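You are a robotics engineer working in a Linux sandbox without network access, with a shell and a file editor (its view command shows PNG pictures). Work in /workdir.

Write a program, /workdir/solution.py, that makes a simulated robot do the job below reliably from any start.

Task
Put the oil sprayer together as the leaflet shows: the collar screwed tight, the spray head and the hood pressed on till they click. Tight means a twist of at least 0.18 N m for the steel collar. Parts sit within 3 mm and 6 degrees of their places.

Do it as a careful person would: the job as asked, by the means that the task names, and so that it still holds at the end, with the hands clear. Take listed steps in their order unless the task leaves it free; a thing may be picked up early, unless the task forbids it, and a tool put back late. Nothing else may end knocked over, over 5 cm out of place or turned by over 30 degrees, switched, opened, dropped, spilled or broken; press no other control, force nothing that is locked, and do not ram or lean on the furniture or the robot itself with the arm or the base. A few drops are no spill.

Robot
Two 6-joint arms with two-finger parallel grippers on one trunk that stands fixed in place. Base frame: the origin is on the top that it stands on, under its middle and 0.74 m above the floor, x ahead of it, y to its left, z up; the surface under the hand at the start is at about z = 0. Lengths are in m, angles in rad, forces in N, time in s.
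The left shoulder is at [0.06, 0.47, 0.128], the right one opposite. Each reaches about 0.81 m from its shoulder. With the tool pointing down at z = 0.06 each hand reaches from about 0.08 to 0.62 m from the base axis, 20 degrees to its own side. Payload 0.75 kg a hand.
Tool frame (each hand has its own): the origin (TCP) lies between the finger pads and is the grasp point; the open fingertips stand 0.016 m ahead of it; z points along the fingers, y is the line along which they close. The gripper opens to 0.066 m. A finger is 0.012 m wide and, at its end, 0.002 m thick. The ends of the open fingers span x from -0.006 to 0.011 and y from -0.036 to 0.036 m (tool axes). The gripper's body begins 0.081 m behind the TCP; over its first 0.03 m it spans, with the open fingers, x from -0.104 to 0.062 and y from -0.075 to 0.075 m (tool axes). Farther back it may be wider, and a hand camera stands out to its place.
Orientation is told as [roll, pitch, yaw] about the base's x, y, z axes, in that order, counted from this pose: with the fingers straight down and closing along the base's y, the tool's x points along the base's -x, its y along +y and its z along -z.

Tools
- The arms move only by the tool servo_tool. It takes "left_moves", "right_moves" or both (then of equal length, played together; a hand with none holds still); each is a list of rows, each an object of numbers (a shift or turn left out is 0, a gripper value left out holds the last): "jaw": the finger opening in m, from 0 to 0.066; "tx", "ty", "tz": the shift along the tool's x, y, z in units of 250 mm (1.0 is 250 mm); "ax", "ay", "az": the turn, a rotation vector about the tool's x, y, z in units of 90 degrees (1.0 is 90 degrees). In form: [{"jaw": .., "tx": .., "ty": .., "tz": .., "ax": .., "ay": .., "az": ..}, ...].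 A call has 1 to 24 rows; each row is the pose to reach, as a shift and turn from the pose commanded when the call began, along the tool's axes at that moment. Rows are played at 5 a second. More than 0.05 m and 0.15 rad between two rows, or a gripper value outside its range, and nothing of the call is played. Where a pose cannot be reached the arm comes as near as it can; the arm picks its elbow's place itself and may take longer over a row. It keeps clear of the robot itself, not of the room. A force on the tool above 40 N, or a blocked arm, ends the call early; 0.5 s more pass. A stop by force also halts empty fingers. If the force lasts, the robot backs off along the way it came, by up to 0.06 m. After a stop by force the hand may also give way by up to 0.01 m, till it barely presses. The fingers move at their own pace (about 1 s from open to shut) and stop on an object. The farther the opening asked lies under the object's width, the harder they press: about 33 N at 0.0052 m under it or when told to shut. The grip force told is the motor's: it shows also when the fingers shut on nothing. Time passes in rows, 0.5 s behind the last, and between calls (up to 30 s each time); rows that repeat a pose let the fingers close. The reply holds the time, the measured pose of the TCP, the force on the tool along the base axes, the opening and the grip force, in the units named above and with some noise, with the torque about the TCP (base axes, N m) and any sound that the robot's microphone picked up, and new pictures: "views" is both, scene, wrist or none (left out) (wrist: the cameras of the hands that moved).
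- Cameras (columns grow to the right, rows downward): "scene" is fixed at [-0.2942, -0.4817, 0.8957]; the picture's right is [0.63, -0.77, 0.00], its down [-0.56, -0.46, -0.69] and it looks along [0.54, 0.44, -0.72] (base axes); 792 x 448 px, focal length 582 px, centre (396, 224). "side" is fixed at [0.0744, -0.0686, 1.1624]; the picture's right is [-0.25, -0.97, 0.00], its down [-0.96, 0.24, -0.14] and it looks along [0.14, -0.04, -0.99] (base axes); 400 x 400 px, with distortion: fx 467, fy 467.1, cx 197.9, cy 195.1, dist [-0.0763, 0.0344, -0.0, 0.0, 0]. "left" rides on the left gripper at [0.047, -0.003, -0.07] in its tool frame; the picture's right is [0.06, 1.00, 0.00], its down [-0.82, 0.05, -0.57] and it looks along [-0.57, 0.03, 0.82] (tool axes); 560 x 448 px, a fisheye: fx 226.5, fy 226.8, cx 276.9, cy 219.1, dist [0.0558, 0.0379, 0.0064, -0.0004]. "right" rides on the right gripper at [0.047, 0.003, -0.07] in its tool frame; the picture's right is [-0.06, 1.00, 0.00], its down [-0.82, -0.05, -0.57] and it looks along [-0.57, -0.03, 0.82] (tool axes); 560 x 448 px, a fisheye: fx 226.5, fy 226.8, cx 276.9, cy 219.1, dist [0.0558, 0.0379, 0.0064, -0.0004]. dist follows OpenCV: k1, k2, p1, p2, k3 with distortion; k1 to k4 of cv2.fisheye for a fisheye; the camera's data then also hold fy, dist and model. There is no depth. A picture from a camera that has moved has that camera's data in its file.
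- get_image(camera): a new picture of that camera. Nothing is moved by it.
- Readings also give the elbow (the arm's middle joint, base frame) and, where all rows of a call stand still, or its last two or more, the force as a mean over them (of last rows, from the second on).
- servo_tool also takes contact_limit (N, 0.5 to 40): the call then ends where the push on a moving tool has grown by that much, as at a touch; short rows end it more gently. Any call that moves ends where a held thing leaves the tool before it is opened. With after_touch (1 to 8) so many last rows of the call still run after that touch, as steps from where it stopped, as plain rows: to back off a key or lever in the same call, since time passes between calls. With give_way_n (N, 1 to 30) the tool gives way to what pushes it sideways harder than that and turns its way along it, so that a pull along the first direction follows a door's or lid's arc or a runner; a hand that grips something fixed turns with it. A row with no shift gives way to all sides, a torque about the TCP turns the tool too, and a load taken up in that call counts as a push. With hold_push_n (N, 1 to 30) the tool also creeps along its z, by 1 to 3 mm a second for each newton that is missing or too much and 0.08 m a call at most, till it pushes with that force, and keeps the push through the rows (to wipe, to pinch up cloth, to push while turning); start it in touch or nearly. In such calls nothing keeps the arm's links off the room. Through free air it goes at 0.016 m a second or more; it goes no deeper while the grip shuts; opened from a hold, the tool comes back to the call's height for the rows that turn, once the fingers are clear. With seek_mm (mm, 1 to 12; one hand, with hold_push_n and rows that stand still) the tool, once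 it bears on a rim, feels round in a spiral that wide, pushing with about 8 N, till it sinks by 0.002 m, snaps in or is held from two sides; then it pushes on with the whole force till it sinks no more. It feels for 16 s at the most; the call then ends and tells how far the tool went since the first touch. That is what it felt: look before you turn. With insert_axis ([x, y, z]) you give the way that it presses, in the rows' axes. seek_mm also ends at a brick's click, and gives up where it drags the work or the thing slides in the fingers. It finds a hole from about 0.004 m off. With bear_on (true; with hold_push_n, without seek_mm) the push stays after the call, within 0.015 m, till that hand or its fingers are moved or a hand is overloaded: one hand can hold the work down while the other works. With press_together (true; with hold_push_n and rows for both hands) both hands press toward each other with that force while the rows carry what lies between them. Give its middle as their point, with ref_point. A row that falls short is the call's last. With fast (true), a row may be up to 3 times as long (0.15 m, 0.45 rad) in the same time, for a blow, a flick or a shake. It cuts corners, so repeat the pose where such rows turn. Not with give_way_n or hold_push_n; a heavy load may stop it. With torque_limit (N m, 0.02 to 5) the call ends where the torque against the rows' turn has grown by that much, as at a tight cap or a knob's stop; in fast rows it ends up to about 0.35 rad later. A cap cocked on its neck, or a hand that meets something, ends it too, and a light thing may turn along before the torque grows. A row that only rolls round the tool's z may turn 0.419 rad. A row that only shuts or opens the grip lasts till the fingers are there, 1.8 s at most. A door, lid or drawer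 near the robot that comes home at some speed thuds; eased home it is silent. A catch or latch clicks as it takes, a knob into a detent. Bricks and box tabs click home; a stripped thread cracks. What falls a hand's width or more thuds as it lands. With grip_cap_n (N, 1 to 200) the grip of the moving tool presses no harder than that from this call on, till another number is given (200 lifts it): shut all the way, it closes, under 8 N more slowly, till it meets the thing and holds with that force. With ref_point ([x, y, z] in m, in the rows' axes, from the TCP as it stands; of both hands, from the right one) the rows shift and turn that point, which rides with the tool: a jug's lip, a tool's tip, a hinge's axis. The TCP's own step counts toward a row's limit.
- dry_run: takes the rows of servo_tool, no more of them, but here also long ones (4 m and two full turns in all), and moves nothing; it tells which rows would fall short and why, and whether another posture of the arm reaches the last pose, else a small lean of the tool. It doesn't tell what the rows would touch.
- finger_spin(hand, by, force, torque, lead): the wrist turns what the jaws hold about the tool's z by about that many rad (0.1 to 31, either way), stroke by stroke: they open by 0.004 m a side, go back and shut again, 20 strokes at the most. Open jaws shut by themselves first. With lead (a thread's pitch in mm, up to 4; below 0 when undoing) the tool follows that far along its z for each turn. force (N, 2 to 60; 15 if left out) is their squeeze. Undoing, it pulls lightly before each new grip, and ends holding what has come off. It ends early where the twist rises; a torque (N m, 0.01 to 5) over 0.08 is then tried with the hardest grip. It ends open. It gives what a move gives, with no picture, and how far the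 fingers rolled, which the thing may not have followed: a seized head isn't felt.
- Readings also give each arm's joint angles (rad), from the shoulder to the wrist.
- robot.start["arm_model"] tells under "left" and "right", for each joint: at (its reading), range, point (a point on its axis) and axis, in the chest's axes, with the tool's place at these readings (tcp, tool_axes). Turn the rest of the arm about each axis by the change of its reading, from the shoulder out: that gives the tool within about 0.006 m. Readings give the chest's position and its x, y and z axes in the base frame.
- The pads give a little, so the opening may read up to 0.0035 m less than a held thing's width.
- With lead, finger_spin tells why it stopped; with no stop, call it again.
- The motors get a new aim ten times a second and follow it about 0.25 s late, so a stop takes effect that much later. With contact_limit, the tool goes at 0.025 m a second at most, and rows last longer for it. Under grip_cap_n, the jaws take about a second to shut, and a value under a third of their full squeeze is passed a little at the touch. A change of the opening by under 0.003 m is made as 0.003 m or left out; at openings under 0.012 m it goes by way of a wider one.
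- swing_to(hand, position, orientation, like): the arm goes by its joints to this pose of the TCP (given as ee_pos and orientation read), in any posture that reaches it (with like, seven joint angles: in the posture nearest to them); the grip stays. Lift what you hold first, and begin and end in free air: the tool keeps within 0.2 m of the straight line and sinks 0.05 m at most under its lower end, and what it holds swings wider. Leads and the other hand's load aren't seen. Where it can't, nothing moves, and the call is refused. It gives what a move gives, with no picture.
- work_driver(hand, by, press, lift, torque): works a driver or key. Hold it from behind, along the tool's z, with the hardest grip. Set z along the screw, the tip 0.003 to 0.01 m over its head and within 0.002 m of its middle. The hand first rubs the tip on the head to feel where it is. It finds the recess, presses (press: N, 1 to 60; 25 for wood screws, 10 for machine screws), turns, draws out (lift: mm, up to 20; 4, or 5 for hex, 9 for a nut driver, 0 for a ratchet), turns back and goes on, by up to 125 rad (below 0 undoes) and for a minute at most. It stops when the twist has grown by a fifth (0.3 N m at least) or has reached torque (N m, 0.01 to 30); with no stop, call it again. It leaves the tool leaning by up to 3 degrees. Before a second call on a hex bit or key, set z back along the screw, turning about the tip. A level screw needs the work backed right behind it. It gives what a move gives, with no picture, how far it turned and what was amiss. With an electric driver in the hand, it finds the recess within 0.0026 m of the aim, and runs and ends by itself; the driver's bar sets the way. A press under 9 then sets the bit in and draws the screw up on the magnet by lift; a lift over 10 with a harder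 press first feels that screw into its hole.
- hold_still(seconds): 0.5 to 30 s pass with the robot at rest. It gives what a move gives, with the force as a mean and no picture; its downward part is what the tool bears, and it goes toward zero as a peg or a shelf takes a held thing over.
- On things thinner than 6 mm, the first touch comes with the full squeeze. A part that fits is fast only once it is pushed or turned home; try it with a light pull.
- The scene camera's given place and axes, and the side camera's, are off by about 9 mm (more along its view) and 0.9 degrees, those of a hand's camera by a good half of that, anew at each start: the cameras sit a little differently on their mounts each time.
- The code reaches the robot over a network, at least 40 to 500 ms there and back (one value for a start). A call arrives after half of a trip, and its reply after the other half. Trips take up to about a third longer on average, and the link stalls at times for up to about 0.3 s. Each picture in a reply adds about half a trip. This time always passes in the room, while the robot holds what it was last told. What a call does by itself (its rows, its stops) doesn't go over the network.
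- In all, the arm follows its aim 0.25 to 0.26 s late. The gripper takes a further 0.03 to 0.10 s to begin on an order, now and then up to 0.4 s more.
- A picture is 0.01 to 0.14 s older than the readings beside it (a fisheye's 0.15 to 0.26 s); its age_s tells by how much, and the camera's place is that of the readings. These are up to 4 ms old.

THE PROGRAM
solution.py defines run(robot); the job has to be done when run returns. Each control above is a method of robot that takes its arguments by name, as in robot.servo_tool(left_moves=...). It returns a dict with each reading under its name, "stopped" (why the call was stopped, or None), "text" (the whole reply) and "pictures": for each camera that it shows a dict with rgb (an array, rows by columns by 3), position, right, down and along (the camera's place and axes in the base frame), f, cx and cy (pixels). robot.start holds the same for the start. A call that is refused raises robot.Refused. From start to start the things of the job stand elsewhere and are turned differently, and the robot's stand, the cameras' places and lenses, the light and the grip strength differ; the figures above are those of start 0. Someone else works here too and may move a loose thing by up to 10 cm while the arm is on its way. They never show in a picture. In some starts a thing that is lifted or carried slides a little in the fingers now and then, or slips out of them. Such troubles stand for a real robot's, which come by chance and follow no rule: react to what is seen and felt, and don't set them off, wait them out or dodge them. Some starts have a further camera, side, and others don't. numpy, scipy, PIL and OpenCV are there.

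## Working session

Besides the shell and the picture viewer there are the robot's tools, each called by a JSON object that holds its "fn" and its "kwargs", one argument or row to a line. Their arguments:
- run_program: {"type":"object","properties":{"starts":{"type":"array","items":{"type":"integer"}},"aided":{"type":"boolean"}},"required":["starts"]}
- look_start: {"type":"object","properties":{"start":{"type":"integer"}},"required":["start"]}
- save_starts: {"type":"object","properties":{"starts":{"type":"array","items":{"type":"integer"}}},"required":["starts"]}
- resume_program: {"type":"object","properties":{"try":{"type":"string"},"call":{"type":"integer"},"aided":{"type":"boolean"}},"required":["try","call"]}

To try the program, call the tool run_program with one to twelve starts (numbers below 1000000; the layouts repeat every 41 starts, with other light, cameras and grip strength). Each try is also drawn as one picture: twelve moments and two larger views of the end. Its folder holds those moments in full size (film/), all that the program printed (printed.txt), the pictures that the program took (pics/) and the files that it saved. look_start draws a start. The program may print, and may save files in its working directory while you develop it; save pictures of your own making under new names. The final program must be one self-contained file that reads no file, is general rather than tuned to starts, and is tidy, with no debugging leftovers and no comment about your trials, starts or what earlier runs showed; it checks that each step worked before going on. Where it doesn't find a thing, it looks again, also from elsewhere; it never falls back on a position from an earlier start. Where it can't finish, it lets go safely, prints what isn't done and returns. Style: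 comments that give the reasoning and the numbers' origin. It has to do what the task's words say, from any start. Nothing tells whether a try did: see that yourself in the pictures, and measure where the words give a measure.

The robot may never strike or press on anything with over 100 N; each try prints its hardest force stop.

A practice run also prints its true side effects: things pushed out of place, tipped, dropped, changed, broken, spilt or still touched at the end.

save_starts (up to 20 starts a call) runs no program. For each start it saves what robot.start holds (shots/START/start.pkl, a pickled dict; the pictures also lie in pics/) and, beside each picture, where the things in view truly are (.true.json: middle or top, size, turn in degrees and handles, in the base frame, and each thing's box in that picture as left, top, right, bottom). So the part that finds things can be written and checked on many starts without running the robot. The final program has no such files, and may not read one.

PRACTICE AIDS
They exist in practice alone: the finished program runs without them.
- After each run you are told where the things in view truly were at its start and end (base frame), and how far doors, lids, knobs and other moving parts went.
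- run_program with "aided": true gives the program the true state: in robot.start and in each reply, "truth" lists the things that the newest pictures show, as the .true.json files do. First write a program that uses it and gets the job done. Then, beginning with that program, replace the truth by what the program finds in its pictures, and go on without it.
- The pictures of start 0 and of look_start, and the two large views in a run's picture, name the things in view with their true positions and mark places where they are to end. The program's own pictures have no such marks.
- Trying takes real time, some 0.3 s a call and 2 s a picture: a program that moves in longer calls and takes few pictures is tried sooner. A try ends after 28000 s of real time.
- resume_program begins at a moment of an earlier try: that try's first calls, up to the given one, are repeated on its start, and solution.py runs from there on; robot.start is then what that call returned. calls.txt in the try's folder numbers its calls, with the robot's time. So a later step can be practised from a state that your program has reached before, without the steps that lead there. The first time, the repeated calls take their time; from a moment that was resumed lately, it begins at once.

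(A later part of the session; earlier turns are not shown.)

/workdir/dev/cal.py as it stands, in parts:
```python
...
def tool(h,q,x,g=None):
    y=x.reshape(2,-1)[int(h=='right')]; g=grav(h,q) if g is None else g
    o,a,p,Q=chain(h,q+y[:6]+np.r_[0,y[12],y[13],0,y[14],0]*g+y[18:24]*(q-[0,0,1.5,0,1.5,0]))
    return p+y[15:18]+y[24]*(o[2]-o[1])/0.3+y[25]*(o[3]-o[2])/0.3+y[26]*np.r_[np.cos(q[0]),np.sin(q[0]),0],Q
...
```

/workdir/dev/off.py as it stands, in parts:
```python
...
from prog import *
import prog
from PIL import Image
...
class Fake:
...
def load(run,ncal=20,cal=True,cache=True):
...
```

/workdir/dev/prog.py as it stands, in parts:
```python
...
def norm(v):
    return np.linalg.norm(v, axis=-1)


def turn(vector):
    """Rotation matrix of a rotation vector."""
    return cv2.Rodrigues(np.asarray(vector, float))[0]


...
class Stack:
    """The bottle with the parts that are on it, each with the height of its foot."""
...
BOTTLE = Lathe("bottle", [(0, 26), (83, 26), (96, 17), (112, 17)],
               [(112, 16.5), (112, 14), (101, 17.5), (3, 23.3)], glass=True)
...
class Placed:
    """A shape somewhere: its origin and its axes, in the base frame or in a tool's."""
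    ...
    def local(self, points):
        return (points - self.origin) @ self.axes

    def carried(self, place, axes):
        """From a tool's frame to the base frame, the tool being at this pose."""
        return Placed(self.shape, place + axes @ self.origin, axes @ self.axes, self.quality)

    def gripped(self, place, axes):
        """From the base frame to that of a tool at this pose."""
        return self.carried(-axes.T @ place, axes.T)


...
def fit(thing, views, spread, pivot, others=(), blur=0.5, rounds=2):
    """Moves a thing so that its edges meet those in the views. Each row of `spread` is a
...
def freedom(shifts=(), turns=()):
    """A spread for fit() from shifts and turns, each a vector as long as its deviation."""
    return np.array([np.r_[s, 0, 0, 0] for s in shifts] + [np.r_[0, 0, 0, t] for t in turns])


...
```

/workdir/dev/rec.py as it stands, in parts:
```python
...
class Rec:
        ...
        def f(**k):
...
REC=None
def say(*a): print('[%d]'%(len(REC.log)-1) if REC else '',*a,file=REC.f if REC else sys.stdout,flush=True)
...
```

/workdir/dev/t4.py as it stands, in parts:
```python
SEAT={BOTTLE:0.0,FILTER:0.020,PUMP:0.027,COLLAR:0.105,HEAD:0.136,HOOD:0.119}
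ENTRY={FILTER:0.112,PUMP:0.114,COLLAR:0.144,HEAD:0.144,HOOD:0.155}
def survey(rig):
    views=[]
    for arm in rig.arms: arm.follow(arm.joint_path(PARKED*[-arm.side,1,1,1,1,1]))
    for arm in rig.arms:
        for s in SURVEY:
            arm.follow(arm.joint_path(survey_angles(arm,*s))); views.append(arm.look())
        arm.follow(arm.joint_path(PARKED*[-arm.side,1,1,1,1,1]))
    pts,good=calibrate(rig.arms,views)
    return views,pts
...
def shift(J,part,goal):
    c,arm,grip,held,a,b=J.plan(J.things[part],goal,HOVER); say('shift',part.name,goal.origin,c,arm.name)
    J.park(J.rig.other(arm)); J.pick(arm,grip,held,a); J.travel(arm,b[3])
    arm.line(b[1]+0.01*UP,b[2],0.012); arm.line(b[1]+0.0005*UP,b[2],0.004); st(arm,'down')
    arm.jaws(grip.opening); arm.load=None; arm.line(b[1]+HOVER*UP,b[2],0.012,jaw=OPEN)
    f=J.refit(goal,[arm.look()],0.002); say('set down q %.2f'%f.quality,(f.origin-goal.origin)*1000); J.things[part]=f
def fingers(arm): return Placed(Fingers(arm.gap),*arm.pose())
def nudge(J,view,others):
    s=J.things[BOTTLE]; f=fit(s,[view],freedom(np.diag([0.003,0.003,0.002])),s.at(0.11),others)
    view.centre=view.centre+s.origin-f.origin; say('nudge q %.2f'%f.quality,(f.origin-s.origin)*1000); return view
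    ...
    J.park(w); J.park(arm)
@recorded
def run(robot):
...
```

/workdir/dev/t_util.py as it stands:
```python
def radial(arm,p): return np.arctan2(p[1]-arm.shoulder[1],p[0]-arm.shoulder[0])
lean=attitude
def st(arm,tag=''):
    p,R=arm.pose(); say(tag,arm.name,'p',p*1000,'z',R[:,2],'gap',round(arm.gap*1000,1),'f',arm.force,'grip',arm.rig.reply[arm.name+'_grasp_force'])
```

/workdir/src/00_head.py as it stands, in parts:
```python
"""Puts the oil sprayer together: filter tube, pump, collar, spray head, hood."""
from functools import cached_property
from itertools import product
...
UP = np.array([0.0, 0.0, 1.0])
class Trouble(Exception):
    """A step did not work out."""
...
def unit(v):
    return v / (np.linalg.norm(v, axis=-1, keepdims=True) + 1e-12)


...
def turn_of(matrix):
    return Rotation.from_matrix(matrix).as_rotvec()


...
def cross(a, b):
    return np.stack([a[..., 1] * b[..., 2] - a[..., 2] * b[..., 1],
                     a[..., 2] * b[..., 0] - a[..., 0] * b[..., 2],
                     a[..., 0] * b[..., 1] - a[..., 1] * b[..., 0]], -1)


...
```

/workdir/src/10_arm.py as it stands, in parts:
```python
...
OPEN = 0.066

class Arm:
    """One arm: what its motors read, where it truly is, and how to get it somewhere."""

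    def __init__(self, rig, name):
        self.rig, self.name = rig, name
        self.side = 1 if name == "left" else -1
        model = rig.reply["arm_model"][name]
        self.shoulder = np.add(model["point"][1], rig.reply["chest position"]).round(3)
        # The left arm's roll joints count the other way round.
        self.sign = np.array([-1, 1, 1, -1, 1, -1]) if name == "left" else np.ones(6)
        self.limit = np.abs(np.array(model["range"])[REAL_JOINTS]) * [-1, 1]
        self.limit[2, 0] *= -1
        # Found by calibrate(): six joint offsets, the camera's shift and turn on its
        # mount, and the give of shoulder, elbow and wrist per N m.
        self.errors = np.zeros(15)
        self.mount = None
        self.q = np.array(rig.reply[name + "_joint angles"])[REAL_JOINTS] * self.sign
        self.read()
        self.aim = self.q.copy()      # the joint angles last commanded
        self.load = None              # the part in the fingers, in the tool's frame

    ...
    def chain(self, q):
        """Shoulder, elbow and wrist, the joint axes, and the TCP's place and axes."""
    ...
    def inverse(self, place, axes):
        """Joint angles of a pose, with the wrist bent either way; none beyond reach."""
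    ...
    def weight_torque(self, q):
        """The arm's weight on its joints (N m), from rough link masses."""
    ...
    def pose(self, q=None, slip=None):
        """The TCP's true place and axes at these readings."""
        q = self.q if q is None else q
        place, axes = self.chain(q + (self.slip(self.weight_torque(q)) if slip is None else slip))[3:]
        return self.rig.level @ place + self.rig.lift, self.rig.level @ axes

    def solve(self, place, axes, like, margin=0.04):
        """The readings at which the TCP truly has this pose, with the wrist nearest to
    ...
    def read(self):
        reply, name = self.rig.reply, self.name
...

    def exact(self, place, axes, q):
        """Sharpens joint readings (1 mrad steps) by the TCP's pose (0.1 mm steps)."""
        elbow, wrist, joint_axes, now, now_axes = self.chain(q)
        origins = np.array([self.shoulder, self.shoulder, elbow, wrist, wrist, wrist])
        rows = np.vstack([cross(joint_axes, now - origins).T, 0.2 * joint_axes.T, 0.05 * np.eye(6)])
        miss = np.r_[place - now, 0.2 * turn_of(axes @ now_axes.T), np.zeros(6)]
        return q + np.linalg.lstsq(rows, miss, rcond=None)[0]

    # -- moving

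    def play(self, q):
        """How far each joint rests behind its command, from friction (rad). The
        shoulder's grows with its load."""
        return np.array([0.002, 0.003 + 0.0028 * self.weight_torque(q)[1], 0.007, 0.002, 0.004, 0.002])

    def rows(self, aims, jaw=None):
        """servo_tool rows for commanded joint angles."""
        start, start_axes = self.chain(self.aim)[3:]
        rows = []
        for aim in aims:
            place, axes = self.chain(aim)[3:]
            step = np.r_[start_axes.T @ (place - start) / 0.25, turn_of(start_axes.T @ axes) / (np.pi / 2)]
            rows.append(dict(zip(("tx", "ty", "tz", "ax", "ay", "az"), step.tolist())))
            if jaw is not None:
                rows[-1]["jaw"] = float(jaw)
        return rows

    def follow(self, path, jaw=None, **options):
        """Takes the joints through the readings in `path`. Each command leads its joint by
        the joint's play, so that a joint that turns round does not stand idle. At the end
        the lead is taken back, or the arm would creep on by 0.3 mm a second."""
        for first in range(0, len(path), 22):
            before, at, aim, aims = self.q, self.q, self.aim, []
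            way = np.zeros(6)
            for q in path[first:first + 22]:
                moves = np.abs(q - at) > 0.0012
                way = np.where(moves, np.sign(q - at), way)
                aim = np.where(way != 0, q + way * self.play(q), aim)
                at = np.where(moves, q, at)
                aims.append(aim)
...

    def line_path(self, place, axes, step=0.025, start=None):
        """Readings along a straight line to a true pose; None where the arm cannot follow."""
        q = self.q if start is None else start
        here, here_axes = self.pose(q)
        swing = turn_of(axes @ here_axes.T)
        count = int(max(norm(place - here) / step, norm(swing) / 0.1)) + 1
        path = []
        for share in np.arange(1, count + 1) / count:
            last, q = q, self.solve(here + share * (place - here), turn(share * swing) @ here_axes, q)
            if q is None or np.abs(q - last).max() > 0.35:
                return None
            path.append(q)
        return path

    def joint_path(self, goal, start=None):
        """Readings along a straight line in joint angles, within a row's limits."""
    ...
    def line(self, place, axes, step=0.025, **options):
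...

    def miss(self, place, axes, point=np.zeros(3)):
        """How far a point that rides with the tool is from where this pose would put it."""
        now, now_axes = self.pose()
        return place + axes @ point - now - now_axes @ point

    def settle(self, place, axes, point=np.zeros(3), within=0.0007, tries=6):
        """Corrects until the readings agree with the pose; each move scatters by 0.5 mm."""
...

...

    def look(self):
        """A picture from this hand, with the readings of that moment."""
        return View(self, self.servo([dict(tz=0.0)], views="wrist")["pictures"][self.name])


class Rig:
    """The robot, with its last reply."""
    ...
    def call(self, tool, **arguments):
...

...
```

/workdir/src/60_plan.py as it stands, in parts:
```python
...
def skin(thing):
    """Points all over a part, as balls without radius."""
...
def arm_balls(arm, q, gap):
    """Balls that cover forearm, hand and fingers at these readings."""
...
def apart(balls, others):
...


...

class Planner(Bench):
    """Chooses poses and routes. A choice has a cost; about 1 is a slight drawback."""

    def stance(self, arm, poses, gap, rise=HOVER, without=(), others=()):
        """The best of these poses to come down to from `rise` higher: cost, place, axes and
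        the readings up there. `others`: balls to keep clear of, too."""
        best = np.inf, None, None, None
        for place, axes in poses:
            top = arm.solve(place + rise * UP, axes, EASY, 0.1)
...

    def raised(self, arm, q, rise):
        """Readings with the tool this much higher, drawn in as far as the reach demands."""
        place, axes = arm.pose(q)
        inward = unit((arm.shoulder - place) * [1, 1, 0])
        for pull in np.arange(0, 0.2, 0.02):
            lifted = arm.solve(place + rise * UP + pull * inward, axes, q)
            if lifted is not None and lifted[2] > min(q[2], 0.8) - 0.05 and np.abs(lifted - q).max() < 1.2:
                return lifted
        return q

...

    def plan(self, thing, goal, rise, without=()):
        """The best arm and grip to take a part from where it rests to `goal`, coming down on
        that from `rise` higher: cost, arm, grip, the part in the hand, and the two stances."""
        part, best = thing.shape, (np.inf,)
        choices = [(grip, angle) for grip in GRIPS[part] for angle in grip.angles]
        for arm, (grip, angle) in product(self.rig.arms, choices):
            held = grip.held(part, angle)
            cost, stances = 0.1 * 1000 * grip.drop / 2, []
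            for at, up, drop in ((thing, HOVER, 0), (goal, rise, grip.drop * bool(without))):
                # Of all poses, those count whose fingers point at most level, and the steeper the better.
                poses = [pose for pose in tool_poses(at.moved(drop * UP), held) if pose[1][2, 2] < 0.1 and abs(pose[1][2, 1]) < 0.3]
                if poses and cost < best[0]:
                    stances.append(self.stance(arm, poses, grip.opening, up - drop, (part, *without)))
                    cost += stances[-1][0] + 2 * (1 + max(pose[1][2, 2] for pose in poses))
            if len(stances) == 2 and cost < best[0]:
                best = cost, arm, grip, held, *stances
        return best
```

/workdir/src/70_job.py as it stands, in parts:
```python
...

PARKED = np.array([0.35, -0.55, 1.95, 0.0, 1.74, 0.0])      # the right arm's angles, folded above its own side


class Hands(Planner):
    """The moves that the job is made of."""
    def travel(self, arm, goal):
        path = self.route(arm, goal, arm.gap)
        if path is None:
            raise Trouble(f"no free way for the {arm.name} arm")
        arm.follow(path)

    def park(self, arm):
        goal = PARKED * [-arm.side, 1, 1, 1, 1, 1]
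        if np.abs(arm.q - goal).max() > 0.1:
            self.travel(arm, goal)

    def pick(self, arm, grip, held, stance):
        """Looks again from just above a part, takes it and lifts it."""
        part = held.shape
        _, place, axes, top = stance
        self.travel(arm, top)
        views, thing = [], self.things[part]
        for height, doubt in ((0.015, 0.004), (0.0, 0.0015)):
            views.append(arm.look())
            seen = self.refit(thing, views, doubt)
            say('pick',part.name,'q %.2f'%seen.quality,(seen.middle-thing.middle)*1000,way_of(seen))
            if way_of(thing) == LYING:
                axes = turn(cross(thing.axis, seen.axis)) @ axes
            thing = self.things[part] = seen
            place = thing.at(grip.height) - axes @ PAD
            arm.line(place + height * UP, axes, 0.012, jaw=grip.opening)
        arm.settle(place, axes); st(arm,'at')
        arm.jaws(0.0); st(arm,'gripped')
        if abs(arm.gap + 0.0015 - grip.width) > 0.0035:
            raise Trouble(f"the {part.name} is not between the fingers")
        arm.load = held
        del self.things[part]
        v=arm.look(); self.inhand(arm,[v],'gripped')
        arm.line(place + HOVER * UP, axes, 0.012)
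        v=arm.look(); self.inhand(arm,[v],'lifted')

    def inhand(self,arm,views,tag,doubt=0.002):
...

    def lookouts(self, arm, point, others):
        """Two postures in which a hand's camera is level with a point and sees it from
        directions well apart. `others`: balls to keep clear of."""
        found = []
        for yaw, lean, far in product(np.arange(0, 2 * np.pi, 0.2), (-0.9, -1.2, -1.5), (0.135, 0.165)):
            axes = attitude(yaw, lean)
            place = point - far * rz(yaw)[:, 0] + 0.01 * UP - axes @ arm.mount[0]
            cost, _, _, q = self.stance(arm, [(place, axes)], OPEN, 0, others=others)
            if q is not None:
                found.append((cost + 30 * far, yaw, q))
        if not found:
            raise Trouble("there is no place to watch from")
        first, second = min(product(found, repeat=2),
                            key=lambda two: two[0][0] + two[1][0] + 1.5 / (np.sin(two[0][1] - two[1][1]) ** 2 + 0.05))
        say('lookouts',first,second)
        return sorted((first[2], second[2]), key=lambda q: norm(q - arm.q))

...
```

View /workdir/v.png

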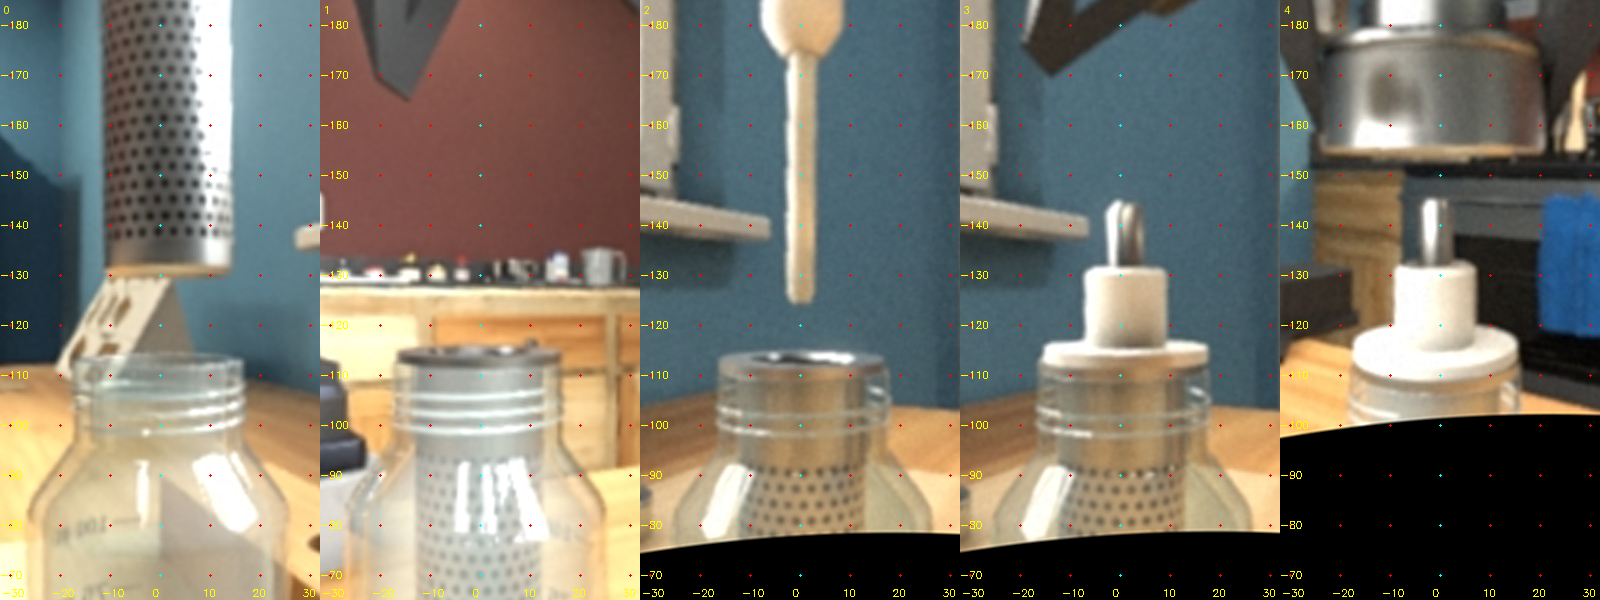

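```bash
cd /workdir && cat > /tmp/x.py <<'E'
import sys; sys.path.insert(0,'/workdir/dev')
from off import *
def seq(run,h,a,b):
    log=pickle.load(open(f'/workdir/runs/{run}/log.pkl','rb')); rig=Rig(Fake(log[0][2])); arm=rig.arms[h=='right']; last=None
    for k in range(a,b+1):
        n,kw,r=log[k]; rig.reply=r; arm.read()
        rows=kw.get(h+'_moves')
        if last is not None and rows:
            # commanded joint change, taking the last reading as base
            P,R=arm.chain(last)[3:]; d=[]
            for row in (rows[-2:] if len(rows)>1 else rows):
                p=P+R@np.array([row.get(x,0) for x in('tx','ty','tz')])*0.25; A=R@turn(np.array([row.get(x,0) for x in('ax','ay','az')])*np.pi/2)
                q=min(arm.inverse(p,A),key=lambda q:norm(q-last)); d.append(np.round((q-last)*1000).astype(int))
            print(k,len(rows),'lead',d[0],'eased',d[-1],'moved',np.round((arm.q-last)*1000).astype(int),'p',np.round(arm.as_read[0]*1000,1),'f',arm.force)
        last=arm.q
    print(arm.q,arm.play(arm.q))
seq('012_start26','left',66,80); seq('012_start8','left',68,80)
E
python3 /tmp/x.py
```

```text
67 1 lead [0 0 0 0 0 0] eased [0 0 0 0 0 0] moved [ 0 -1  3  0 -3  0] p [443.6  20.8 146.2] f [ 12.1 -14.9   5.1]
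68 4 lead [   4  -42  119   -8 -122   -4] eased [   2  -15  112   -6 -118   -2] moved [   1  -22  107   -4 -116   -7] p [443.2  19.1 127.6] f [ 10.7 -13.9   5.6]
69 1 lead [0 0 0 0 0 0] eased [0 0 0 0 0 0] moved [ 0  0  3  0 -1  0] p [442.8  19.3 126.7] f [ 11.7 -15.    4.8]
70 4 lead [  2  34  52  -4 -50   4] eased [  0   7  45  -2 -46   2] moved [  1  13  43  -5 -45   7] p [441.5  19.5 105.9] f [ 3.9 -5.3 -0.8]
71 3 lead [  0 -32   0   4   0  -5] eased [ 0 -5  0  2  0 -3] moved [  0 -15   1   4   1  -1] p [441.8  19.9 114.6] f [-3.2  2.4 -2.5]
72 3 lead [ 2 34  0 -3  0 -2] eased [ 0  8  0 -1  0  0] moved [ 1 19  0 -3  0 -3] p [441.4  20.1 103.5] f [ 3.1 -4.7 -0.7]
73 3 lead [  0 -34   0   3   0   0] eased [ 0 -7  0  1  0  0] moved [ -1 -18   0   6   1  -2] p [442.   20.4 113.9] f [ 10.5 -12.9   4.4]
74 3 lead [ 2 33  0 -5 -4  3] eased [ 0  7  0 -3  0  1] moved [ 0 14  1 -1 -1  0] p [441.7  20.5 105.4] f [ 4.  -2.2 -1.2]
75 3 lead [  2 -31  -7  -3   0   3] eased [ 0 -4  0 -1  0  1] moved [  1 -17   0  -6  -2   3] p [441.5  19.7 115.1] f [ 8.3 -9.5  5.1]
76 3 lead [ 0 36 -7  4  0  0] eased [0 9 0 2 0 0] moved [-1 20 -1  4  3 -3] p [441.3  20.3 103.8] f [-2.2  1.4 -4.2]
77 4 lead [0 0 0 0 0 0] eased [0 0 0 0 0 0] moved [ 0  0 -1  2  1  0] p [441.5  20.4 104.2] f [-4.8  7.6 -0.1]
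78 1 lead [0 0 0 0 0 0] eased [0 0 0 0 0 0] moved [ 0  0 -1  0  1  0] p [441.4  20.4 104.6] f [-4.2  5.6 -1.1]
79 7 lead [   2  -39 -165   -5  167    9] eased [   0  -12 -157   -3  163    7] moved [   2  -18 -155  -11  162   18] p [441.7  20.2 161.1] f [ 2.9 -3.6  2. ]
80 1 lead [0 0 0 0 0 0] eased [0 0 0 0 0 0] moved [ 0 -1  1  1 -2 -1] p [441.8  20.1 161.2] f [ 1.7 -3.9  1.2]
[-0.8979  0.6319  0.8917  0.0951  1.2865 -0.1562] [0.002  0.0269 0.007  0.002  0.004  0.002 ]
69 5 lead [   0  -29  104  -12 -116    7] eased [   0   -5   97  -10 -112    5] moved [   0  -17  101  -10 -117    7] p [319.5  25.3 128.8] f [-0.9 -0.2 -1.8]
70 1 lead [0 0 0 0 0 0] eased [0 0 0 0 0 0] moved [0 0 0 0 0 0] p [319.5  25.4 128.8] f [ 0.7 -1.3 -1.1]
71 4 lead [  0  41  41  -4 -48  -3] eased [  0  16  34  -2 -44  -1] moved [  0  28  33  -6 -43   0] p [318.3  24.8 104.9] f [-0.5  1.9 -4.3]
72 3 lead [  0 -32   0   5   0  -2] eased [ 0 -8  0  3  0  0] moved [ -1 -21   3   5  -4   0] p [318.9  24.7 115.2] f [ 1.1 -1.2  1.1]
73 3 lead [ 3 34 -7 -3  4 -2] eased [ 1  9  0 -1  0  0] moved [ 0 16 -2 -1  9 -3] p [318.2  26.  107.5] f [-2.8  6.5 -4.5]
74 3 lead [  0 -28   0   0  -9   2] eased [ 0 -3  0  0 -5  0] moved [ -1 -11   0   4  -9  -2] p [319.4  24.5 113.2] f [ 2.4 -3.5 -0.6]
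75 3 lead [ 2 29  0 -4  6  3] eased [ 0  5  0 -2  2  1] moved [ 0 11  0 -2  4  3] p [318.7  25.3 107.3] f [ 2.4 -3.1 -1.5]
76 3 lead [  2 -28   0  -2   0   0] eased [ 0 -4  0  0  0  0] moved [  0 -10  -1  -3   0  -1] p [318.3  24.8 112.5] f [ 0.5 -1.  -0.4]
77 3 lead [ 2 28  0  3 -5  2] eased [ 0  4  0  1 -1  0] moved [ 0 12  0  5 -2  0] p [319.1  25.1 106.5] f [-6.1 10.3 -4.8]
78 4 lead [0 0 0 0 0 0] eased [0 0 0 0 0 0] moved [ 0  0 -1 -2  0  1] p [319.   24.8 106.9] f [-2.   3.8  0.3]
79 1 lead [0 0 0 0 0 0] eased [0 0 0 0 0 0] moved [ 0  0 -1  0  0  0] p [319.   24.7 107. ] f [-2.8  3.3 -0.3]
80 7 lead [   3  -55 -134   -5  156    0] eased [   0  -31 -127   -3  152    0] moved [   3  -35 -126   -6  148    4] p [319.5  24.8 161.8] f [-0.2  1.1 -1.7]
[-1.0502  0.4441  1.176   0.0189  1.3558  0.0116] [0.002  0.0241 0.007  0.002  0.004  0.002 ]
```

```bash
cd /workdir && cat > dev/play.py <<'E'
from off import *
def data(run,h):
    log=pickle.load(open(run+'/log.pkl','rb')); rig=Rig(Fake(log[0][2])); arm=rig.arms[h=='right']; last=arm.q; out=[]
    pend=np.zeros(6); pw=np.zeros(6); pq=arm.q.copy()
    for k,(n,kw,r) in enumerate(log[1:],1):
        if 'left_ee_pos' not in r: continue
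        rig.reply=r; arm.read(); rows=kw.get(h+'_moves')
        if rows and 'tx' in rows[0] and len(rows)>2:
            P,R=arm.chain(last)[3:]; d=[]
            for row in rows[-2:]:
                p=P+R@np.array([row.get(x,0) for x in('tx','ty','tz')])*0.25; A=R@turn(np.array([row.get(x,0) for x in('ax','ay','az')])*np.pi/2)
                qs=arm.inverse(p,A); d.append(min(qs,key=lambda q:norm(q-arm.q))-last if qs else np.full(6,9.))
            w=np.sign(np.round(d[0]-d[1],4)); dq=arm.q-pq; small=np.abs(d[0]).max()<0.2 and abs(arm.q[4])>0.3
            for j in range(6):
                if w[j]!=0 and abs(arm.q[j]-last[j])>0.0025 and np.sign(arm.q[j]-last[j])==w[j]:
                    if small and pw[j]!=0: out.append((j,w[j]!=pw[j],(pend[j]+d[0][j]-dq[j])*w[j]/2,arm.weight_torque(arm.q)[j],k,arm.q[4]))
                    pw[j]=w[j]; pend[j]=d[1][j]-d[0][j]; pq[j]=arm.q[j]
                else: pend[j]+=d[1][j]
                if not small and w[j]==0: pw[j]=0
        last=arm.q
    return np.array(out)
if __name__=='__main__':
  for run in sorted(glob.glob('/workdir/runs/'+sys.argv[1]+'*')):
    for h in('left','right'):
        D=data(run,h)
        if not len(D): continue
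        o=[]
        for j in range(6):
            m=(D[:,0]==j)&(D[:,1]==1); c=(D[:,0]==j)&(D[:,1]==0)
            o.append('%4.1f±%3.1f(%d)'%(np.median(D[m,2])*1000,D[m,2].std()*1000,m.sum()) if m.sum() else '-')
        m=(D[:,0]==1)&(D[:,1]==1)
        print(run[-8:],h[0],*o,'| sh',[(round(float(a),1),int(b*1000)) for a,b in D[m][:,[3,2]]][::2][:9])
E
python3 dev/play.py 012
```

```text
2_start0 l  2.6±0.0(1) 20.0±2.8(6)  8.6±3.4(5) -  2.5±0.8(4)  1.3±1.9(7) | sh [(5.9, 16), (5.9, 18), (7.4, 21)]
2_start0 r  2.7±0.0(1) 20.7±3.4(2)  7.4±2.7(6)  1.8±1.2(4)  3.9±1.9(5)  4.0±2.2(3) | sh [(4.8, 17)]
_start22 l  4.3±0.0(1) 21.7±2.3(4)  6.5±3.2(8)  1.3±3.0(5)  2.5±2.1(9)  2.7±1.4(2) | sh [(5.3, 17), (7.5, 22)]
_start22 r  2.6±0.0(1) 15.9±1.1(2)  6.7±3.8(4)  1.2±0.0(1)  3.4±3.5(3)  4.4±0.0(1) | sh [(4.9, 14)]
_start26 l  1.6±1.1(5) 21.6±1.6(12)  6.1±2.2(13)  0.8±1.1(15)  2.6±1.1(7)  0.6±1.2(5) | sh [(8.5, 22), (8.5, 21), (8.5, 21), (8.5, 20), (8.5, 23), (7.2, 22)]
_start26 r  1.3±0.7(2) 19.9±1.8(7)  8.5±2.0(9)  1.5±2.3(13)  3.5±1.8(13)  0.5±1.8(7) | sh [(6.1, 19), (7.7, 23), (5.5, 18), (7.8, 21)]
2_start8 l  1.1±0.5(2) 20.3±2.3(13)  7.0±0.7(3)  1.0±1.2(5)  1.9±1.3(7)  1.2±0.7(3) | sh [(7.6, 18), (7.6, 17), (7.6, 20), (7.6, 21), (7.5, 21), (7.2, 13), (7.3, 23)]
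2_start8 r  1.0±1.3(2) 21.5±1.8(4)  5.9±2.0(7) -  3.3±0.9(3)  0.6±2.2(4) | sh [(6.7, 20), (7.6, 23)]
```

```bash
cd /workdir && python3 - <<'E'
p='src/10_arm.py'; t=open(p).read()
old=t[t.index('    def play(self'):t.index('    def line_path')]
new='''    def play(self, q):
        """How far each joint rests behind its command, from friction (rad). Measured by
        turning the joints to and fro; the shoulder's grows with its load."""
        return np.array([0.0015, 0.007 + 0.0017 * self.weight_torque(q)[1], 0.0065, 0.0012, 0.0028, 0.001])

    def follow(self, path, jaw=None, **options):
        """Takes the joints through the readings in `path`. Each command leads its joint by
        the joint's play, so that a joint that turns round does not stand idle. At the end
        the lead is taken back, or the arm would creep on by 0.3 mm a second."""
        for first in range(0, len(path), 22):
            at, way, aims = self.q, np.zeros(6), []
            for q in path[first:first + 22]:
                moves = np.abs(q - at) > 0.0008
                way, at = np.where(moves, np.sign(q - at), way), np.where(moves, q, at)
                aims.append(at + way * self.play(at))
            self.way = np.where(way != 0, way, self.way)
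            start, start_axes = self.chain(self.q)[3:]
            poses = [self.chain(aim)[3:] for aim in aims + [aims[-1], at]]
            self.servo([row(start_axes.T @ (place - start), turn_of(start_axes.T @ axes), jaw) for place, axes in poses],
                       **options)

    def servo(self, rows, **options):
        reply = self.rig.call("servo_tool", **{self.name + "_moves": rows}, **options)
        stop = reply["stopped"] or ("out of reach" if "out of reach" in reply["text"] else None)
        if stop:
            raise Trouble(f"the {self.name} arm was stopped: {stop}")
        return reply

'''
t=t.replace(old,new)
t=t.replace("        self.aim = self.q.copy()      # the joint angles last commanded\n","        self.way = np.zeros(6)        # which way each joint last turned\n")
t=t.replace('''class Arm:
''','''def row(shift=(0, 0, 0), swing=(0, 0, 0), jaw=None):
    """A servo_tool row from a shift (m) and a turn (rad) in the tool's axes."""
    numbers = dict(zip(("tx", "ty", "tz", "ax", "ay", "az"), np.r_[np.divide(shift, 0.25), np.divide(swing, np.pi / 2)].tolist()))
    return numbers if jaw is None else dict(numbers, jaw=float(jaw))


class Arm:
''')
old=t[t.index('    def exact(self'):t.index('    # -- moving')]
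new='''    def jacobian(self, q, point=np.zeros(3)):
        """How each joint shifts a point that rides with the tool, and turns the tool."""
        elbow, wrist, joint_axes, place, axes = self.chain(q)
        origins = np.array([self.shoulder, self.shoulder, elbow, wrist, wrist, wrist])
        return np.vstack([cross(joint_axes, place + axes @ point - origins).T, joint_axes.T])

    def exact(self, place, axes, q):
        """Sharpens joint readings (1 mrad steps) by the TCP's pose (0.1 mm steps)."""
        now, now_axes = self.chain(q)[3:]
        rows = np.vstack([self.jacobian(q) * np.repeat([1, 0.2], 3)[:, None], 0.05 * np.eye(6)])
        miss = np.r_[place - now, 0.2 * turn_of(axes @ now_axes.T), np.zeros(6)]
        return q + np.linalg.lstsq(rows, miss, rcond=None)[0]

'''
t=t.replace(old,new)
old=t[t.index('    def miss(self'):t.index('    def look(self')]
new='''    def settle(self, place, axes, point=np.zeros(3), across=0.0007, height=0.001):
        """Corrects until a point that rides with the tool is where this pose puts it, to
        within `across` and `height`, and the tool's axes are right to a degree. A joint that
        turns round lands off by up to a third of its play, so each correction uses the set
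        of joints that promises the least error."""
        weights = 1 / np.array([across, across, height, 0.02, 0.02, 0.02])
        for _ in range(7):
            now, now_axes = self.pose()
            miss = weights * np.r_[place + axes @ point - now - now_axes @ point, turn_of(axes @ now_axes.T)]
            if norm(miss) < 1:
                return
            rows, options = weights[:, None] * self.jacobian(self.q, point), []
            for used in product((0, 1), repeat=6):
                step = np.linalg.lstsq(np.vstack([rows * used, 10 * np.eye(6)]), np.r_[miss, np.zeros(6)], rcond=None)[0]
                scatter = norm(rows.T) * used * (0.0005 + 0.2 * self.play(self.q) * (step * self.way < 0))
                options.append((np.hypot(norm(rows @ step - miss), norm(scatter)), step))
            self.follow(self.joint_path(self.q + min(options[1:], key=lambda option: option[0])[1]))
        say('settle failed',miss)

    def jaws(self, gap, **options):
        self.servo([row(jaw=gap)] * 4, **options)

'''
t=t.replace(old,new).replace("self.servo([dict(tz=0.0)], views","self.servo([row()], views")
open(p,'w').write(t)

p='src/60_plan.py'; t=open(p).read()
old=t[t.index('    def raised(self'):t.index('    def plan(self')]
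new='''    def route(self, arm, goal):
        """The shortest route that leaves room, by way of poses above or behind both ends, or
        of the parking pose; None if there is none."""
        other = self.rig.other(arm)
        others = arm_balls(other, other.q, other.gap)
        stops = [arm.q, goal, parked(arm)] + [drawn_back(arm, q, rise, back) for q in (arm.q, goal) for rise, back in DETOURS]

        def room(q):
            balls = arm_balls(arm, q, arm.gap)
            if arm.load:
                balls = np.r_[balls, skin(arm.load.carried(*arm.pose(q)))]
            return min(self.room(balls).min(), apart(balls[::2], others[::2]).min())

        least = min(room(arm.q) - 0.003, room(goal) - 0.003, 0.003)

        @cache
        def leg(a, b):
            path = arm.joint_path(stops[b], stops[a]) if np.abs(stops[b] - stops[a]).max() > 1e-3 else []
            gaps = np.array([room(q) for q in path])
            return 0.1 * len(path) + np.sum(np.where(gaps > least, (np.maximum(0.025 - gaps, 0) / 0.015) ** 3, np.inf)), path

        count, best = len(DETOURS), (np.inf, None)
        routes = [(0, first, *middle, last, 1) for first in (0, *range(3, 3 + count)) for middle in ((), (2,))
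                  for last in (1, *range(3 + count, 3 + 2 * count))]
        for route in routes:
            cost, path = 0.0, []
            for a, b in zip(route, route[1:]):
                if a != b and cost < best[0]:
                    # A row's rest at each corner keeps the arm from cutting it.
                    cost, path = cost + leg(a, b)[0] + 0.3, path + leg(a, b)[1] + [stops[b]]
            best = min(best, (cost, path), key=lambda choice: choice[0])
            if best[0] < 0.11 * len(path):
                break
        return best[1]

'''
t=t.replace(old,new)
t=t.replace('''class Planner(Bench):''','''def parked(arm):
    """Readings with the arm folded above its own side of the table."""
    return np.array([-0.35 * arm.side, -0.55, 1.95, 0.0, 1.74, 0.0])


DETOURS = [(0.06, 0.0), (0.12, 0.0), (0.19, 0.0), (0.0, 0.07), (0.06, 0.11)]


def drawn_back(arm, q, rise, back):
    """Readings with the tool higher and back along its fingers, and as much nearer to the
    shoulder as the reach demands."""
    place, axes = arm.pose(q)
    inward = unit((arm.shoulder - place) * [1, 1, 0])
    for pull in np.arange(0, 0.2, 0.02):
        moved = arm.solve(place + rise * UP - back * axes[:, 2] + pull * inward, axes, q)
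        if moved is not None and moved[2] > min(q[2], 0.8) - 0.05:
            return moved
    return q


class Planner(Bench):''')
open(p,'w').write(t)

p='src/70_job.py'; t=open(p).read()
t=t.replace("self.route(arm, goal, arm.gap)","self.route(arm, goal)")
t=t.replace('''PARKED = np.array([0.35, -0.55, 1.95, 0.0, 1.74, 0.0])      # the right arm's angles, folded above its own side


''','').replace("goal = PARKED * [-arm.side, 1, 1, 1, 1, 1]","goal = parked(arm)")
t=t.replace('''        self.travel(arm, top)
        views, thing''','''        arm.jaws(grip.opening)
        self.travel(arm, top)
        views, thing''').replace(", 0.012, jaw=grip.opening)",", 0.012)")
t=t.replace("        say('lookouts',first,second)\n","        say('lookouts',round(first[1],1),round(second[1],1))\n")
open(p,'w').write(t)
p='src/00_head.py'; t=open(p).read()
t=t.replace("import cached_property","import cache, cached_property"); open(p,'w').write(t)

p='dev/t4.py'; t=open(p).read()
t=t.replace("PARKED*[-arm.side,1,1,1,1,1]","parked(arm)")
old=t[t.index('def nudge'):t.index('@recorded')]
new='''def miss(arm,place,axes,point=np.zeros(3)):
    p,R=arm.pose(); return (place+axes@point-p-R@point)*1000
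def sidefit(J,arm,sides,tag,doubt=0.003):
    s=J.things[BOTTLE]; F=[fingers(arm)]
    if len(sides)==1:
        ray=unit((s.origin-sides[0].centre)*[1,1,0]); sh=[doubt*cross(ray,UP),0.0003*ray,0.002*UP]
    else: sh=np.diag([doubt,doubt,0.002])
    f=fit(s,sides,freedom(sh),s.at(0.11),F); J.things[BOTTLE]=f
    place,axes=arm.pose(); th=arm.load.carried(place,axes)
    g=fit(th,sides,freedom(sh,[0.015*axes[:,0],0.04*axes[:,1]]),th.origin+0.3*(place-th.origin),F+[f]); arm.load=g.gripped(place,axes)
    say(tag,'stack q %.2f'%f.quality,(f.origin-s.origin)*1000,'held q %.2f'%g.quality,(g.origin-th.origin)*1000,'foot',f.local(g.origin)*1000,'tilt',np.degrees(g.axis[:2]))
    FITS.append((len(REC.log)-1,[(x.shape.name,getattr(x.shape,'seats',None) and {p.name:h for p,h in x.shape.seats.items()},x.origin,x.axes) for x in(f,g)])); pickle.dump(FITS,open('fits.pkl','wb'))
FITS=[]
def aimed(J,arm,height):
    axes=turn(cross(arm.pose()[1]@arm.load.axis,UP))@arm.pose()[1]
    return J.things[BOTTLE].origin+height*UP-axes@arm.load.origin,axes
def bring(J,part):
    foot=J.things[BOTTLE].origin; goal=Placed(part,foot+SEAT[part]*UP,np.eye(3)); rise=ENTRY[part]+0.012-SEAT[part]
    c,arm,grip,held,a,b=J.plan(J.things[part],goal,rise,[BOTTLE]); say('mount',part.name,c,arm.name,grip.height,held.axis)
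    w=J.rig.other(arm); J.park(w); J.pick(arm,grip,held,a)
    J.travel(arm,b[3]); arm.load=J.inhand(arm,[arm.look()],'over')
    others=np.concatenate([arm_balls(arm,q,arm.gap)[::2] for q in (b[3],arm.solve(b[1],b[2],b[3]))])
    sides=[]
    for q in J.lookouts(w,foot+ENTRY[part]*UP,others):
        J.travel(w,q); sides.append(w.look())
    sidefit(J,arm,sides,'two')
    arm.line(*aimed(J,arm,ENTRY[part]+0.005),0.004); arm.settle(*aimed(J,arm,ENTRY[part]+0.003),arm.load.origin,0.0004,0.0012); sidefit(J,arm,[w.look()],'aimed',0.001)
    return arm,w,grip
def drop_in(J,part,deeper=0.0):
    arm,w,grip=bring(J,part); P=aimed(J,arm,SEAT[part]+grip.drop+0.008)
    arm.line(*P,0.005); say('miss',miss(arm,*P,arm.load.origin)); P=aimed(J,arm,SEAT[part]+grip.drop-deeper)
    arm.line(*P,0.003); say('miss',miss(arm,*P,arm.load.origin),arm.force); sidefit(J,arm,[w.look()],'in',0.001)
    arm.jaws(grip.opening+0.004); arm.load=None; arm.line(P[0]+0.06*UP,P[1],0.012,jaw=OPEN); own=arm.look(); side=w.look(); s=J.things[BOTTLE]; goal=Placed(part,s.at(SEAT[part]),np.eye(3))
    f=fit(goal,[side],freedom(np.diag([0.001,0.001,0.003]),[[0.02,0,0],[0,0.02,0]]),goal.at(part.length),[s])
    say('seated q %.2f'%f.quality,(f.at(part.length)-goal.at(part.length))*1000,f.axis)
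    J.things[BOTTLE]=Placed(Stack({**s.shape.seats,part:SEAT[part]}),s.origin,s.axes)
    J.park(w); J.park(arm)
'''
t=t.replace(old,new); open(p,'w').write(t)
E
sed -i 's/^import prog$/import prog; prog.say=print/' dev/off.py
python3 build.py dev/rec.py dev/t_util.py dev/t4.py
```

```text
(no output)
```

{"fn": "run_program", "kwargs": {
  "starts": [0,26,22]
}}

```text
start 0: the program ran to its end; ended at 482 s after 190 calls; force stops 0; side effects: none; picture: runs/013_start0/film.png
truly, at the start (base frame, m): glass sprayer bottle middle [0.216, -0.158, 0.068], turned 66.0 degrees; steel filter tube middle [0.287, 0.172, 0.059], turned 145.0 degrees; white spray pump middle [0.287, -0.007, 0.023], turned 102.0 degrees; steel collar middle [0.342, 0.096, 0.027], turned 8.0 degrees; green spray head middle [0.154, -0.223, 0.022], turned 167.0 degrees; pale green hood middle [0.3, -0.129, 0.032], turned 102.0 degrees; drying block middle [0.243, 0.13, 0.032], turned -89.0 degrees
truly, at the end (base frame, m): glass sprayer bottle middle [0.177, 0.004, 0.068], turned 81.0 degrees; steel filter tube middle [0.178, 0.004, 0.079], turned 171.0 degrees; white spray pump middle [0.177, 0.004, 0.099], turned 154.0 degrees; steel collar middle [0.177, 0.004, 0.131], turned 158.0 degrees; green spray head middle [0.154, -0.223, 0.022], turned 167.0 degrees; pale green hood middle [0.3, -0.129, 0.032], turned 102.0 degrees; drying block middle [0.243, 0.13, 0.032], turned -89.0 degrees

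start 26: the program ran to its end; ended at 356 s after 161 calls; force stops 1, the hardest at 40 N; side effects: os collar is still touched; picture: runs/013_start26/film.png
truly, at the start (base frame, m): glass sprayer bottle middle [0.316, -0.149, 0.068], turned -148.0 degrees; steel filter tube middle [0.443, 0.021, 0.059], turned 158.0 degrees; white spray pump middle [0.35, -0.072, 0.023], turned -57.0 degrees; steel collar middle [0.449, -0.152, 0.027], turned -172.0 degrees; green spray head middle [0.293, 0.027, 0.022], turned -164.0 degrees; pale green hood middle [0.414, -0.057, 0.032], turned -162.0 degrees; drying block middle [0.35, 0.095, 0.032], turned -90.0 degrees; small maple board middle [0.351, -0.07, 0.006], turned -90.0 degrees; oil sprayer leaflet middle [0.62, -0.019, 0.133], turned -92.0 degrees
truly, at the end (base frame, m): glass sprayer bottle middle [0.258, -0.028, 0.068], turned -148.0 degrees; steel filter tube middle [0.259, -0.028, 0.079], turned 126.0 degrees; white spray pump middle [0.259, -0.028, 0.099], turned 162.0 degrees; steel collar middle [0.256, -0.034, 0.19], turned 113.0 degrees; green spray head middle [0.293, 0.027, 0.022], turned -164.0 degrees; pale green hood middle [0.414, -0.057, 0.032], turned -162.0 degrees; drying block middle [0.35, 0.095, 0.032], turned -90.0 degrees; small maple board middle [0.351, -0.07, 0.006], turned -90.0 degrees; oil sprayer leaflet middle [0.62, -0.019, 0.133], turned -92.0 degrees
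EXC  servo
    raise Trouble(f"the {self.name} arm was stopped: {stop}")
<run_path>.Trouble: the left arm was stopped: stopped in row 8 (right hand): the force on the tool passed its limit at 40 N (the readings are from after the stop) (hand on the other arm); the commanded pose is now the measured one

start 22: the program ran to its end; ended at 268 s after 116 calls; force stops 1, the hardest at 42 N; side effects: os filter is still touched; picture: runs/013_start22/film.png
truly, at the start (base frame, m): glass sprayer bottle middle [0.22, -0.165, 0.068], turned -88.0 degrees; steel filter tube middle [0.298, 0.149, 0.059], turned 71.0 degrees; white spray pump middle [0.285, 0.022, 0.023], turned -21.0 degrees; steel collar middle [0.301, -0.084, 0.027], turned 136.0 degrees; green spray head middle [0.136, 0.085, 0.022], turned 176.0 degrees; pale green hood middle [0.349, -0.004, 0.032], turned -85.0 degrees; drying block middle [0.248, 0.165, 0.032], turned -89.0 degrees; small maple board middle [0.252, 0.0, 0.006], turned -89.0 degrees; oil sprayer leaflet middle [0.521, 0.015, 0.133], turned -93.0 degrees
truly, at the end (base frame, m): glass sprayer bottle middle [0.197, -0.019, 0.069], turned -119.0 degrees; steel filter tube middle [0.198, -0.017, 0.08], turned 91.0 degrees; white spray pump middle [0.285, 0.022, 0.023], turned -21.0 degrees; steel collar middle [0.301, -0.084, 0.027], turned 136.0 degrees; green spray head middle [0.136, 0.085, 0.022], turned 176.0 degrees; pale green hood middle [0.349, -0.004, 0.032], turned -85.0 degrees; small maple board middle [0.252, 0.0, 0.006], turned -89.0 degrees; drying block middle [0.248, 0.165, 0.032], turned -89.0 degrees; oil sprayer leaflet middle [0.521, 0.015, 0.133], turned -93.0 degrees
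EXC ution.py", line 214, in servo
    raise Trouble(f"the {self.name} arm was stopped: {stop}")
<run_path>.Trouble: the right arm was stopped: stopped in row 5 (right hand): the force on the tool passed its limit at 42 N (the readings are from after the stop); the commanded pose is now the measured one
```

```bash
cd /workdir && for s in 0 26 22; do echo; grep "lookouts\|stack\|mount\|seated\|miss\|settle\|over\|stopped=" runs/013_start$s/out.txt | sed 's/\([0-9]\.[0-9]\)[0-9]*\([] ]\)/\1\2/g;s/  */ /g' | cut -c1-200; done; cat > /tmp/x.py <<'E'
import sys; sys.path.insert(0,'/workdir/dev')
from off import *
import glob
ims=[]
for s in(26,22):
    f=sorted(glob.glob(f'/workdir/runs/013_start{s}/film/*')); print(f[-4:])
E
python3 /tmp/x.py; tail -5 runs/013_start26/calls.txt | cut -c1-200
```

```text
[65] mount filter tube 1.7 left 0.0 [ 0.1 0. -0.9]
[80] inhand over q 0.3 [ 1.0 0.3 -1.6] turn [-0.4 5.8 -0.0]
[80] lookouts 1.2 2.8
[87] two stack q 0.1 [-1.0 -0.6 0.0] held q 0.1 [ 6.6 5.3 -1.6 ] foot [ 0.9 2.0 121.2] tilt [1.2 0.1]
[95] settle failed [ 1.4 0.9 -0.4 0.3 0.1 0.0]
[96] aimed stack q 0.1 [ 0.0 -0.0 -0.2] held q 0.1 [ 0.7 2.3 -0.3] foot [ 2.3 2.5 114.0] tilt [-0.7 -1.1]
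[97] miss [ 0.4 0.9 -0.6]
[98] miss [-0.2 -0.6 1.9] [ 2.9 -11.4 3.1]
[99] in stack q 0.1 [0.0 0.2 0.2] held q 0.1 [ 0.1 -0.3 -0.0] foot [ 0.1 0.0 32.7] tilt [0.0 0.4]
[103] seated q 0.2 [ 1.3 1.2 -0.4] [-0.0 0.0 0.9]
[107] mount pump 3.3 right 0.0 [-0.9 0. -0.1]
[124] inhand over q 0.3 [ 1.6 0.6 -1.6 ] turn [-0.0 1.0 0.0]
[124] lookouts 3.6 5.0
[131] two stack q 0.1 [ 0.5 -1.7 -1.8] held q 0.1 [ 1.6 -0.0 -1.2] foot [ -0.8 -0.0 125.6] tilt [0.3 0.4]
[139] settle failed [-0.8 -0.3 -0.2 -0.4 0.5 0.3]
[140] aimed stack q 0.1 [-0.0 -0.0 -0.2] held q 0.2 [-0.2 -0.0 -0.4] foot [ -0.7 0.2 117.0] tilt [-0.2 -0.5]
[141] miss [-1.3 -0.4 0.1]
[142] miss [-0.6 -0.1 0.3] [-0.1 -1.4 -0.1]
[143] in stack q 0.1 [-0.0 0.0 2.9] held q 0.2 [-0.3 -0.5 0.3] foot [ 0.3 -0.4 25.2] tilt [0.0 1.0]
[147] seated q 0.2 [ 0.1 1.2 -2.9] [-0.0 0.0 1. ]
[151] mount collar 1.9 left 0.0 [ 0. 0. -1.]
[168] inhand over q 0.2 [-0.1 0.3 0.4] turn [-0.0 -0.3 -0. ]
[168] lookouts 1.2 2.6
[175] two stack q 0.1 [-0.1 2.4 -0.9] held q 0.2 [-0.5 2.8 -0.7] foot [ -1.7 1.3 155.1] tilt [ 0.4 -0.2]
[179] aimed stack q 0.2 [ 0.0 -0.0 -0.2 ] held q 0.2 [ 0.0 -0.4 -0.6] foot [ 0.1 -0.4 146.8] tilt [-1.0 2.1]
[180] miss [-0.0 0.3 1.4 ]
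[181] miss [-0.2 0.5 0.5] [ 2.8 -15.6 4.8]
[182] in stack q 0.0 [-0.3 -0.5 5.3] held q 0.1 [ 0.0 -0.0 0.5] foot [ 0.7 -0.1 99.6 ] tilt [-0.9 -0.1]
[186] seated q 0.1 [ 1.7 0.9 -5.9] [ 0.0 -0.0 0.9]

[64] mount filter tube 1.7 left 0.0 [-0.3 0. -0.9]
[77] inhand over q 0.3 [-0.3 0.5 1.9] turn [ 0.7 -0.0 -0.2]
[77] lookouts 1.2 2.6
[83] two stack q 0.1 [-1.1 -0.1 1.0] held q 0.2 [ 0.3 1.6 -0.0] foot [ 1.2 0.5 122.5] tilt [0.0 0.1]
[91] settle failed [-2.3 -3.2 0.0 -0.0 -0.0 -0.2]
[92] aimed stack q 0.1 [-0.0 0.0 -0.3] held q 0.1 [ 0.4 -0.6 0.3] foot [ -0.0 -2.0 116.5] tilt [-0.9 1.1]
[93] miss [-0.3 0.7 -0.3]
[94] miss [-0.3 -1.3 0.0] [ 1.5 -1.5 -1.3]
[95] in stack q 0.1 [-0.0 -0.1 0.3 ] held q 0.2 [-0.2 -1.2 0.9 ] foot [ 0.0 0.1 35.5] tilt [-0.0 -0.1]
[99] seated q 0.2 [ 0.2 -0.9 -0.4] [-0.0 0.0 0.9]
[103] mount pump 2.3 right 0.0 [-0.6 0. -0.7 ]
[120] inhand over q 0.3 [-0.1 0.2 -1.3] turn [ 0.3 -0.9 -0.3]
[120] lookouts 3.8 5.2
[126] two stack q 0.1 [ 1.8 -0.1 1.1] held q 0.2 [ 1.2 -0.3 -1.6] foot [ 2.2 1.2 127.3] tilt [-0.8 0.0]
[134] settle failed [ 0.2 -2.4 0.8 0.0 -0.1 0.1]
[135] aimed stack q 0.1 [-0.2 -0.1 -1.7] held q 0.2 [ 0.0 -0.0 -0.1] foot [ 0.9 -1.0 117.3] tilt [-0.1 0.6]
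[136] miss [ 1.0 -0.2 0.6]
[137] miss [-0.5 -0.5 0.0] [2.1 5.6 2.2]
[138] in stack q 0.1 [0.0 0.0 2.8] held q 0.1 [ 0.0 -0.3 0.2] foot [ 0.6 -0.0 25.1] tilt [0.0 0.6]
[142] seated q 0.2 [-0.3 2.1 -2.8] [-0.0 0.0 0.9]
[145] mount collar 1.7 right 0.0 [ 0. 0. -1.]
[157] inhand over q 0.2 [-0.5 0.3 -0.0] turn [ 0.1 -1.3 0. ]
[157] lookouts 4.2 5.6
[161] #161 servo_tool stopped=stopped in row 8 (right hand): the force on the tool passed its limit at 40 N (the readings are from after the stop) (hand on the other arm); the commanded pose is now th

[59] settle failed [-1.0 0.5 -0.2 0.4 0.2 -0.1]
[69] mount filter tube 1.7 left 0.0 [-0.1 0. -0.9]
[83] inhand over q 0.3 [-0.0 0.1 -0.2] turn [ 0.2 -0.0 -0.0]
[83] lookouts 1.4 2.8
[90] two stack q 0.1 [-2.4 -0.1 1.4] held q 0.1 [-0.3 1.5 0.0] foot [ 3.5 -0.1 124.2] tilt [-0.1 -0.7]
[98] settle failed [ 1.3 -0.3 0.1 0.2 -0.0 -0.1]
[99] aimed stack q 0.1 [-0.0 -0.0 -0.8] held q 0.2 [ 0.0 -0.2 0.8] foot [ -0.5 -0.2 116.9] tilt [-0.2 0.3]
[100] miss [-1.6 0.7 -4.6]
[101] miss [-0.2 -0.8 1.6] [ 0. 0.7 -1.5]
[102] in stack q 0.1 [-0.0 0.2 0.8] held q 0.1 [-1.4 -1.3 0.3] foot [-1.1 -0.2 32.9] tilt [ 1.5 -0.4]
[106] seated q 0.1 [ 0.3 -0.3 -0.4] [-0.0 0.0 0.9]
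[110] mount pump 3.2 right 0.0 [ 0.8 0. -0.5 ]
[116] #116 servo_tool stopped=stopped in row 5 (right hand): the force on the tool passed its limit at 42 N (the readings are from after the stop); the commanded pose is now the measured one {'stops s
['/workdir/runs/013_start26/film/08_211s.png', '/workdir/runs/013_start26/film/09_250s.png', '/workdir/runs/013_start26/film/10_315s.png', '/workdir/runs/013_start26/film/11_356s.png']
['/workdir/runs/013_start22/film/08_172s.png', '/workdir/runs/013_start22/film/09_208s.png', '/workdir/runs/013_start22/film/10_231s.png', '/workdir/runs/013_start22/film/11_268s.png']
157 344.9 s servo_tool
158 350.6 s servo_tool
159 353.0 s servo_tool
160 353.9 s servo_tool
161 356.2 s servo_tool
```

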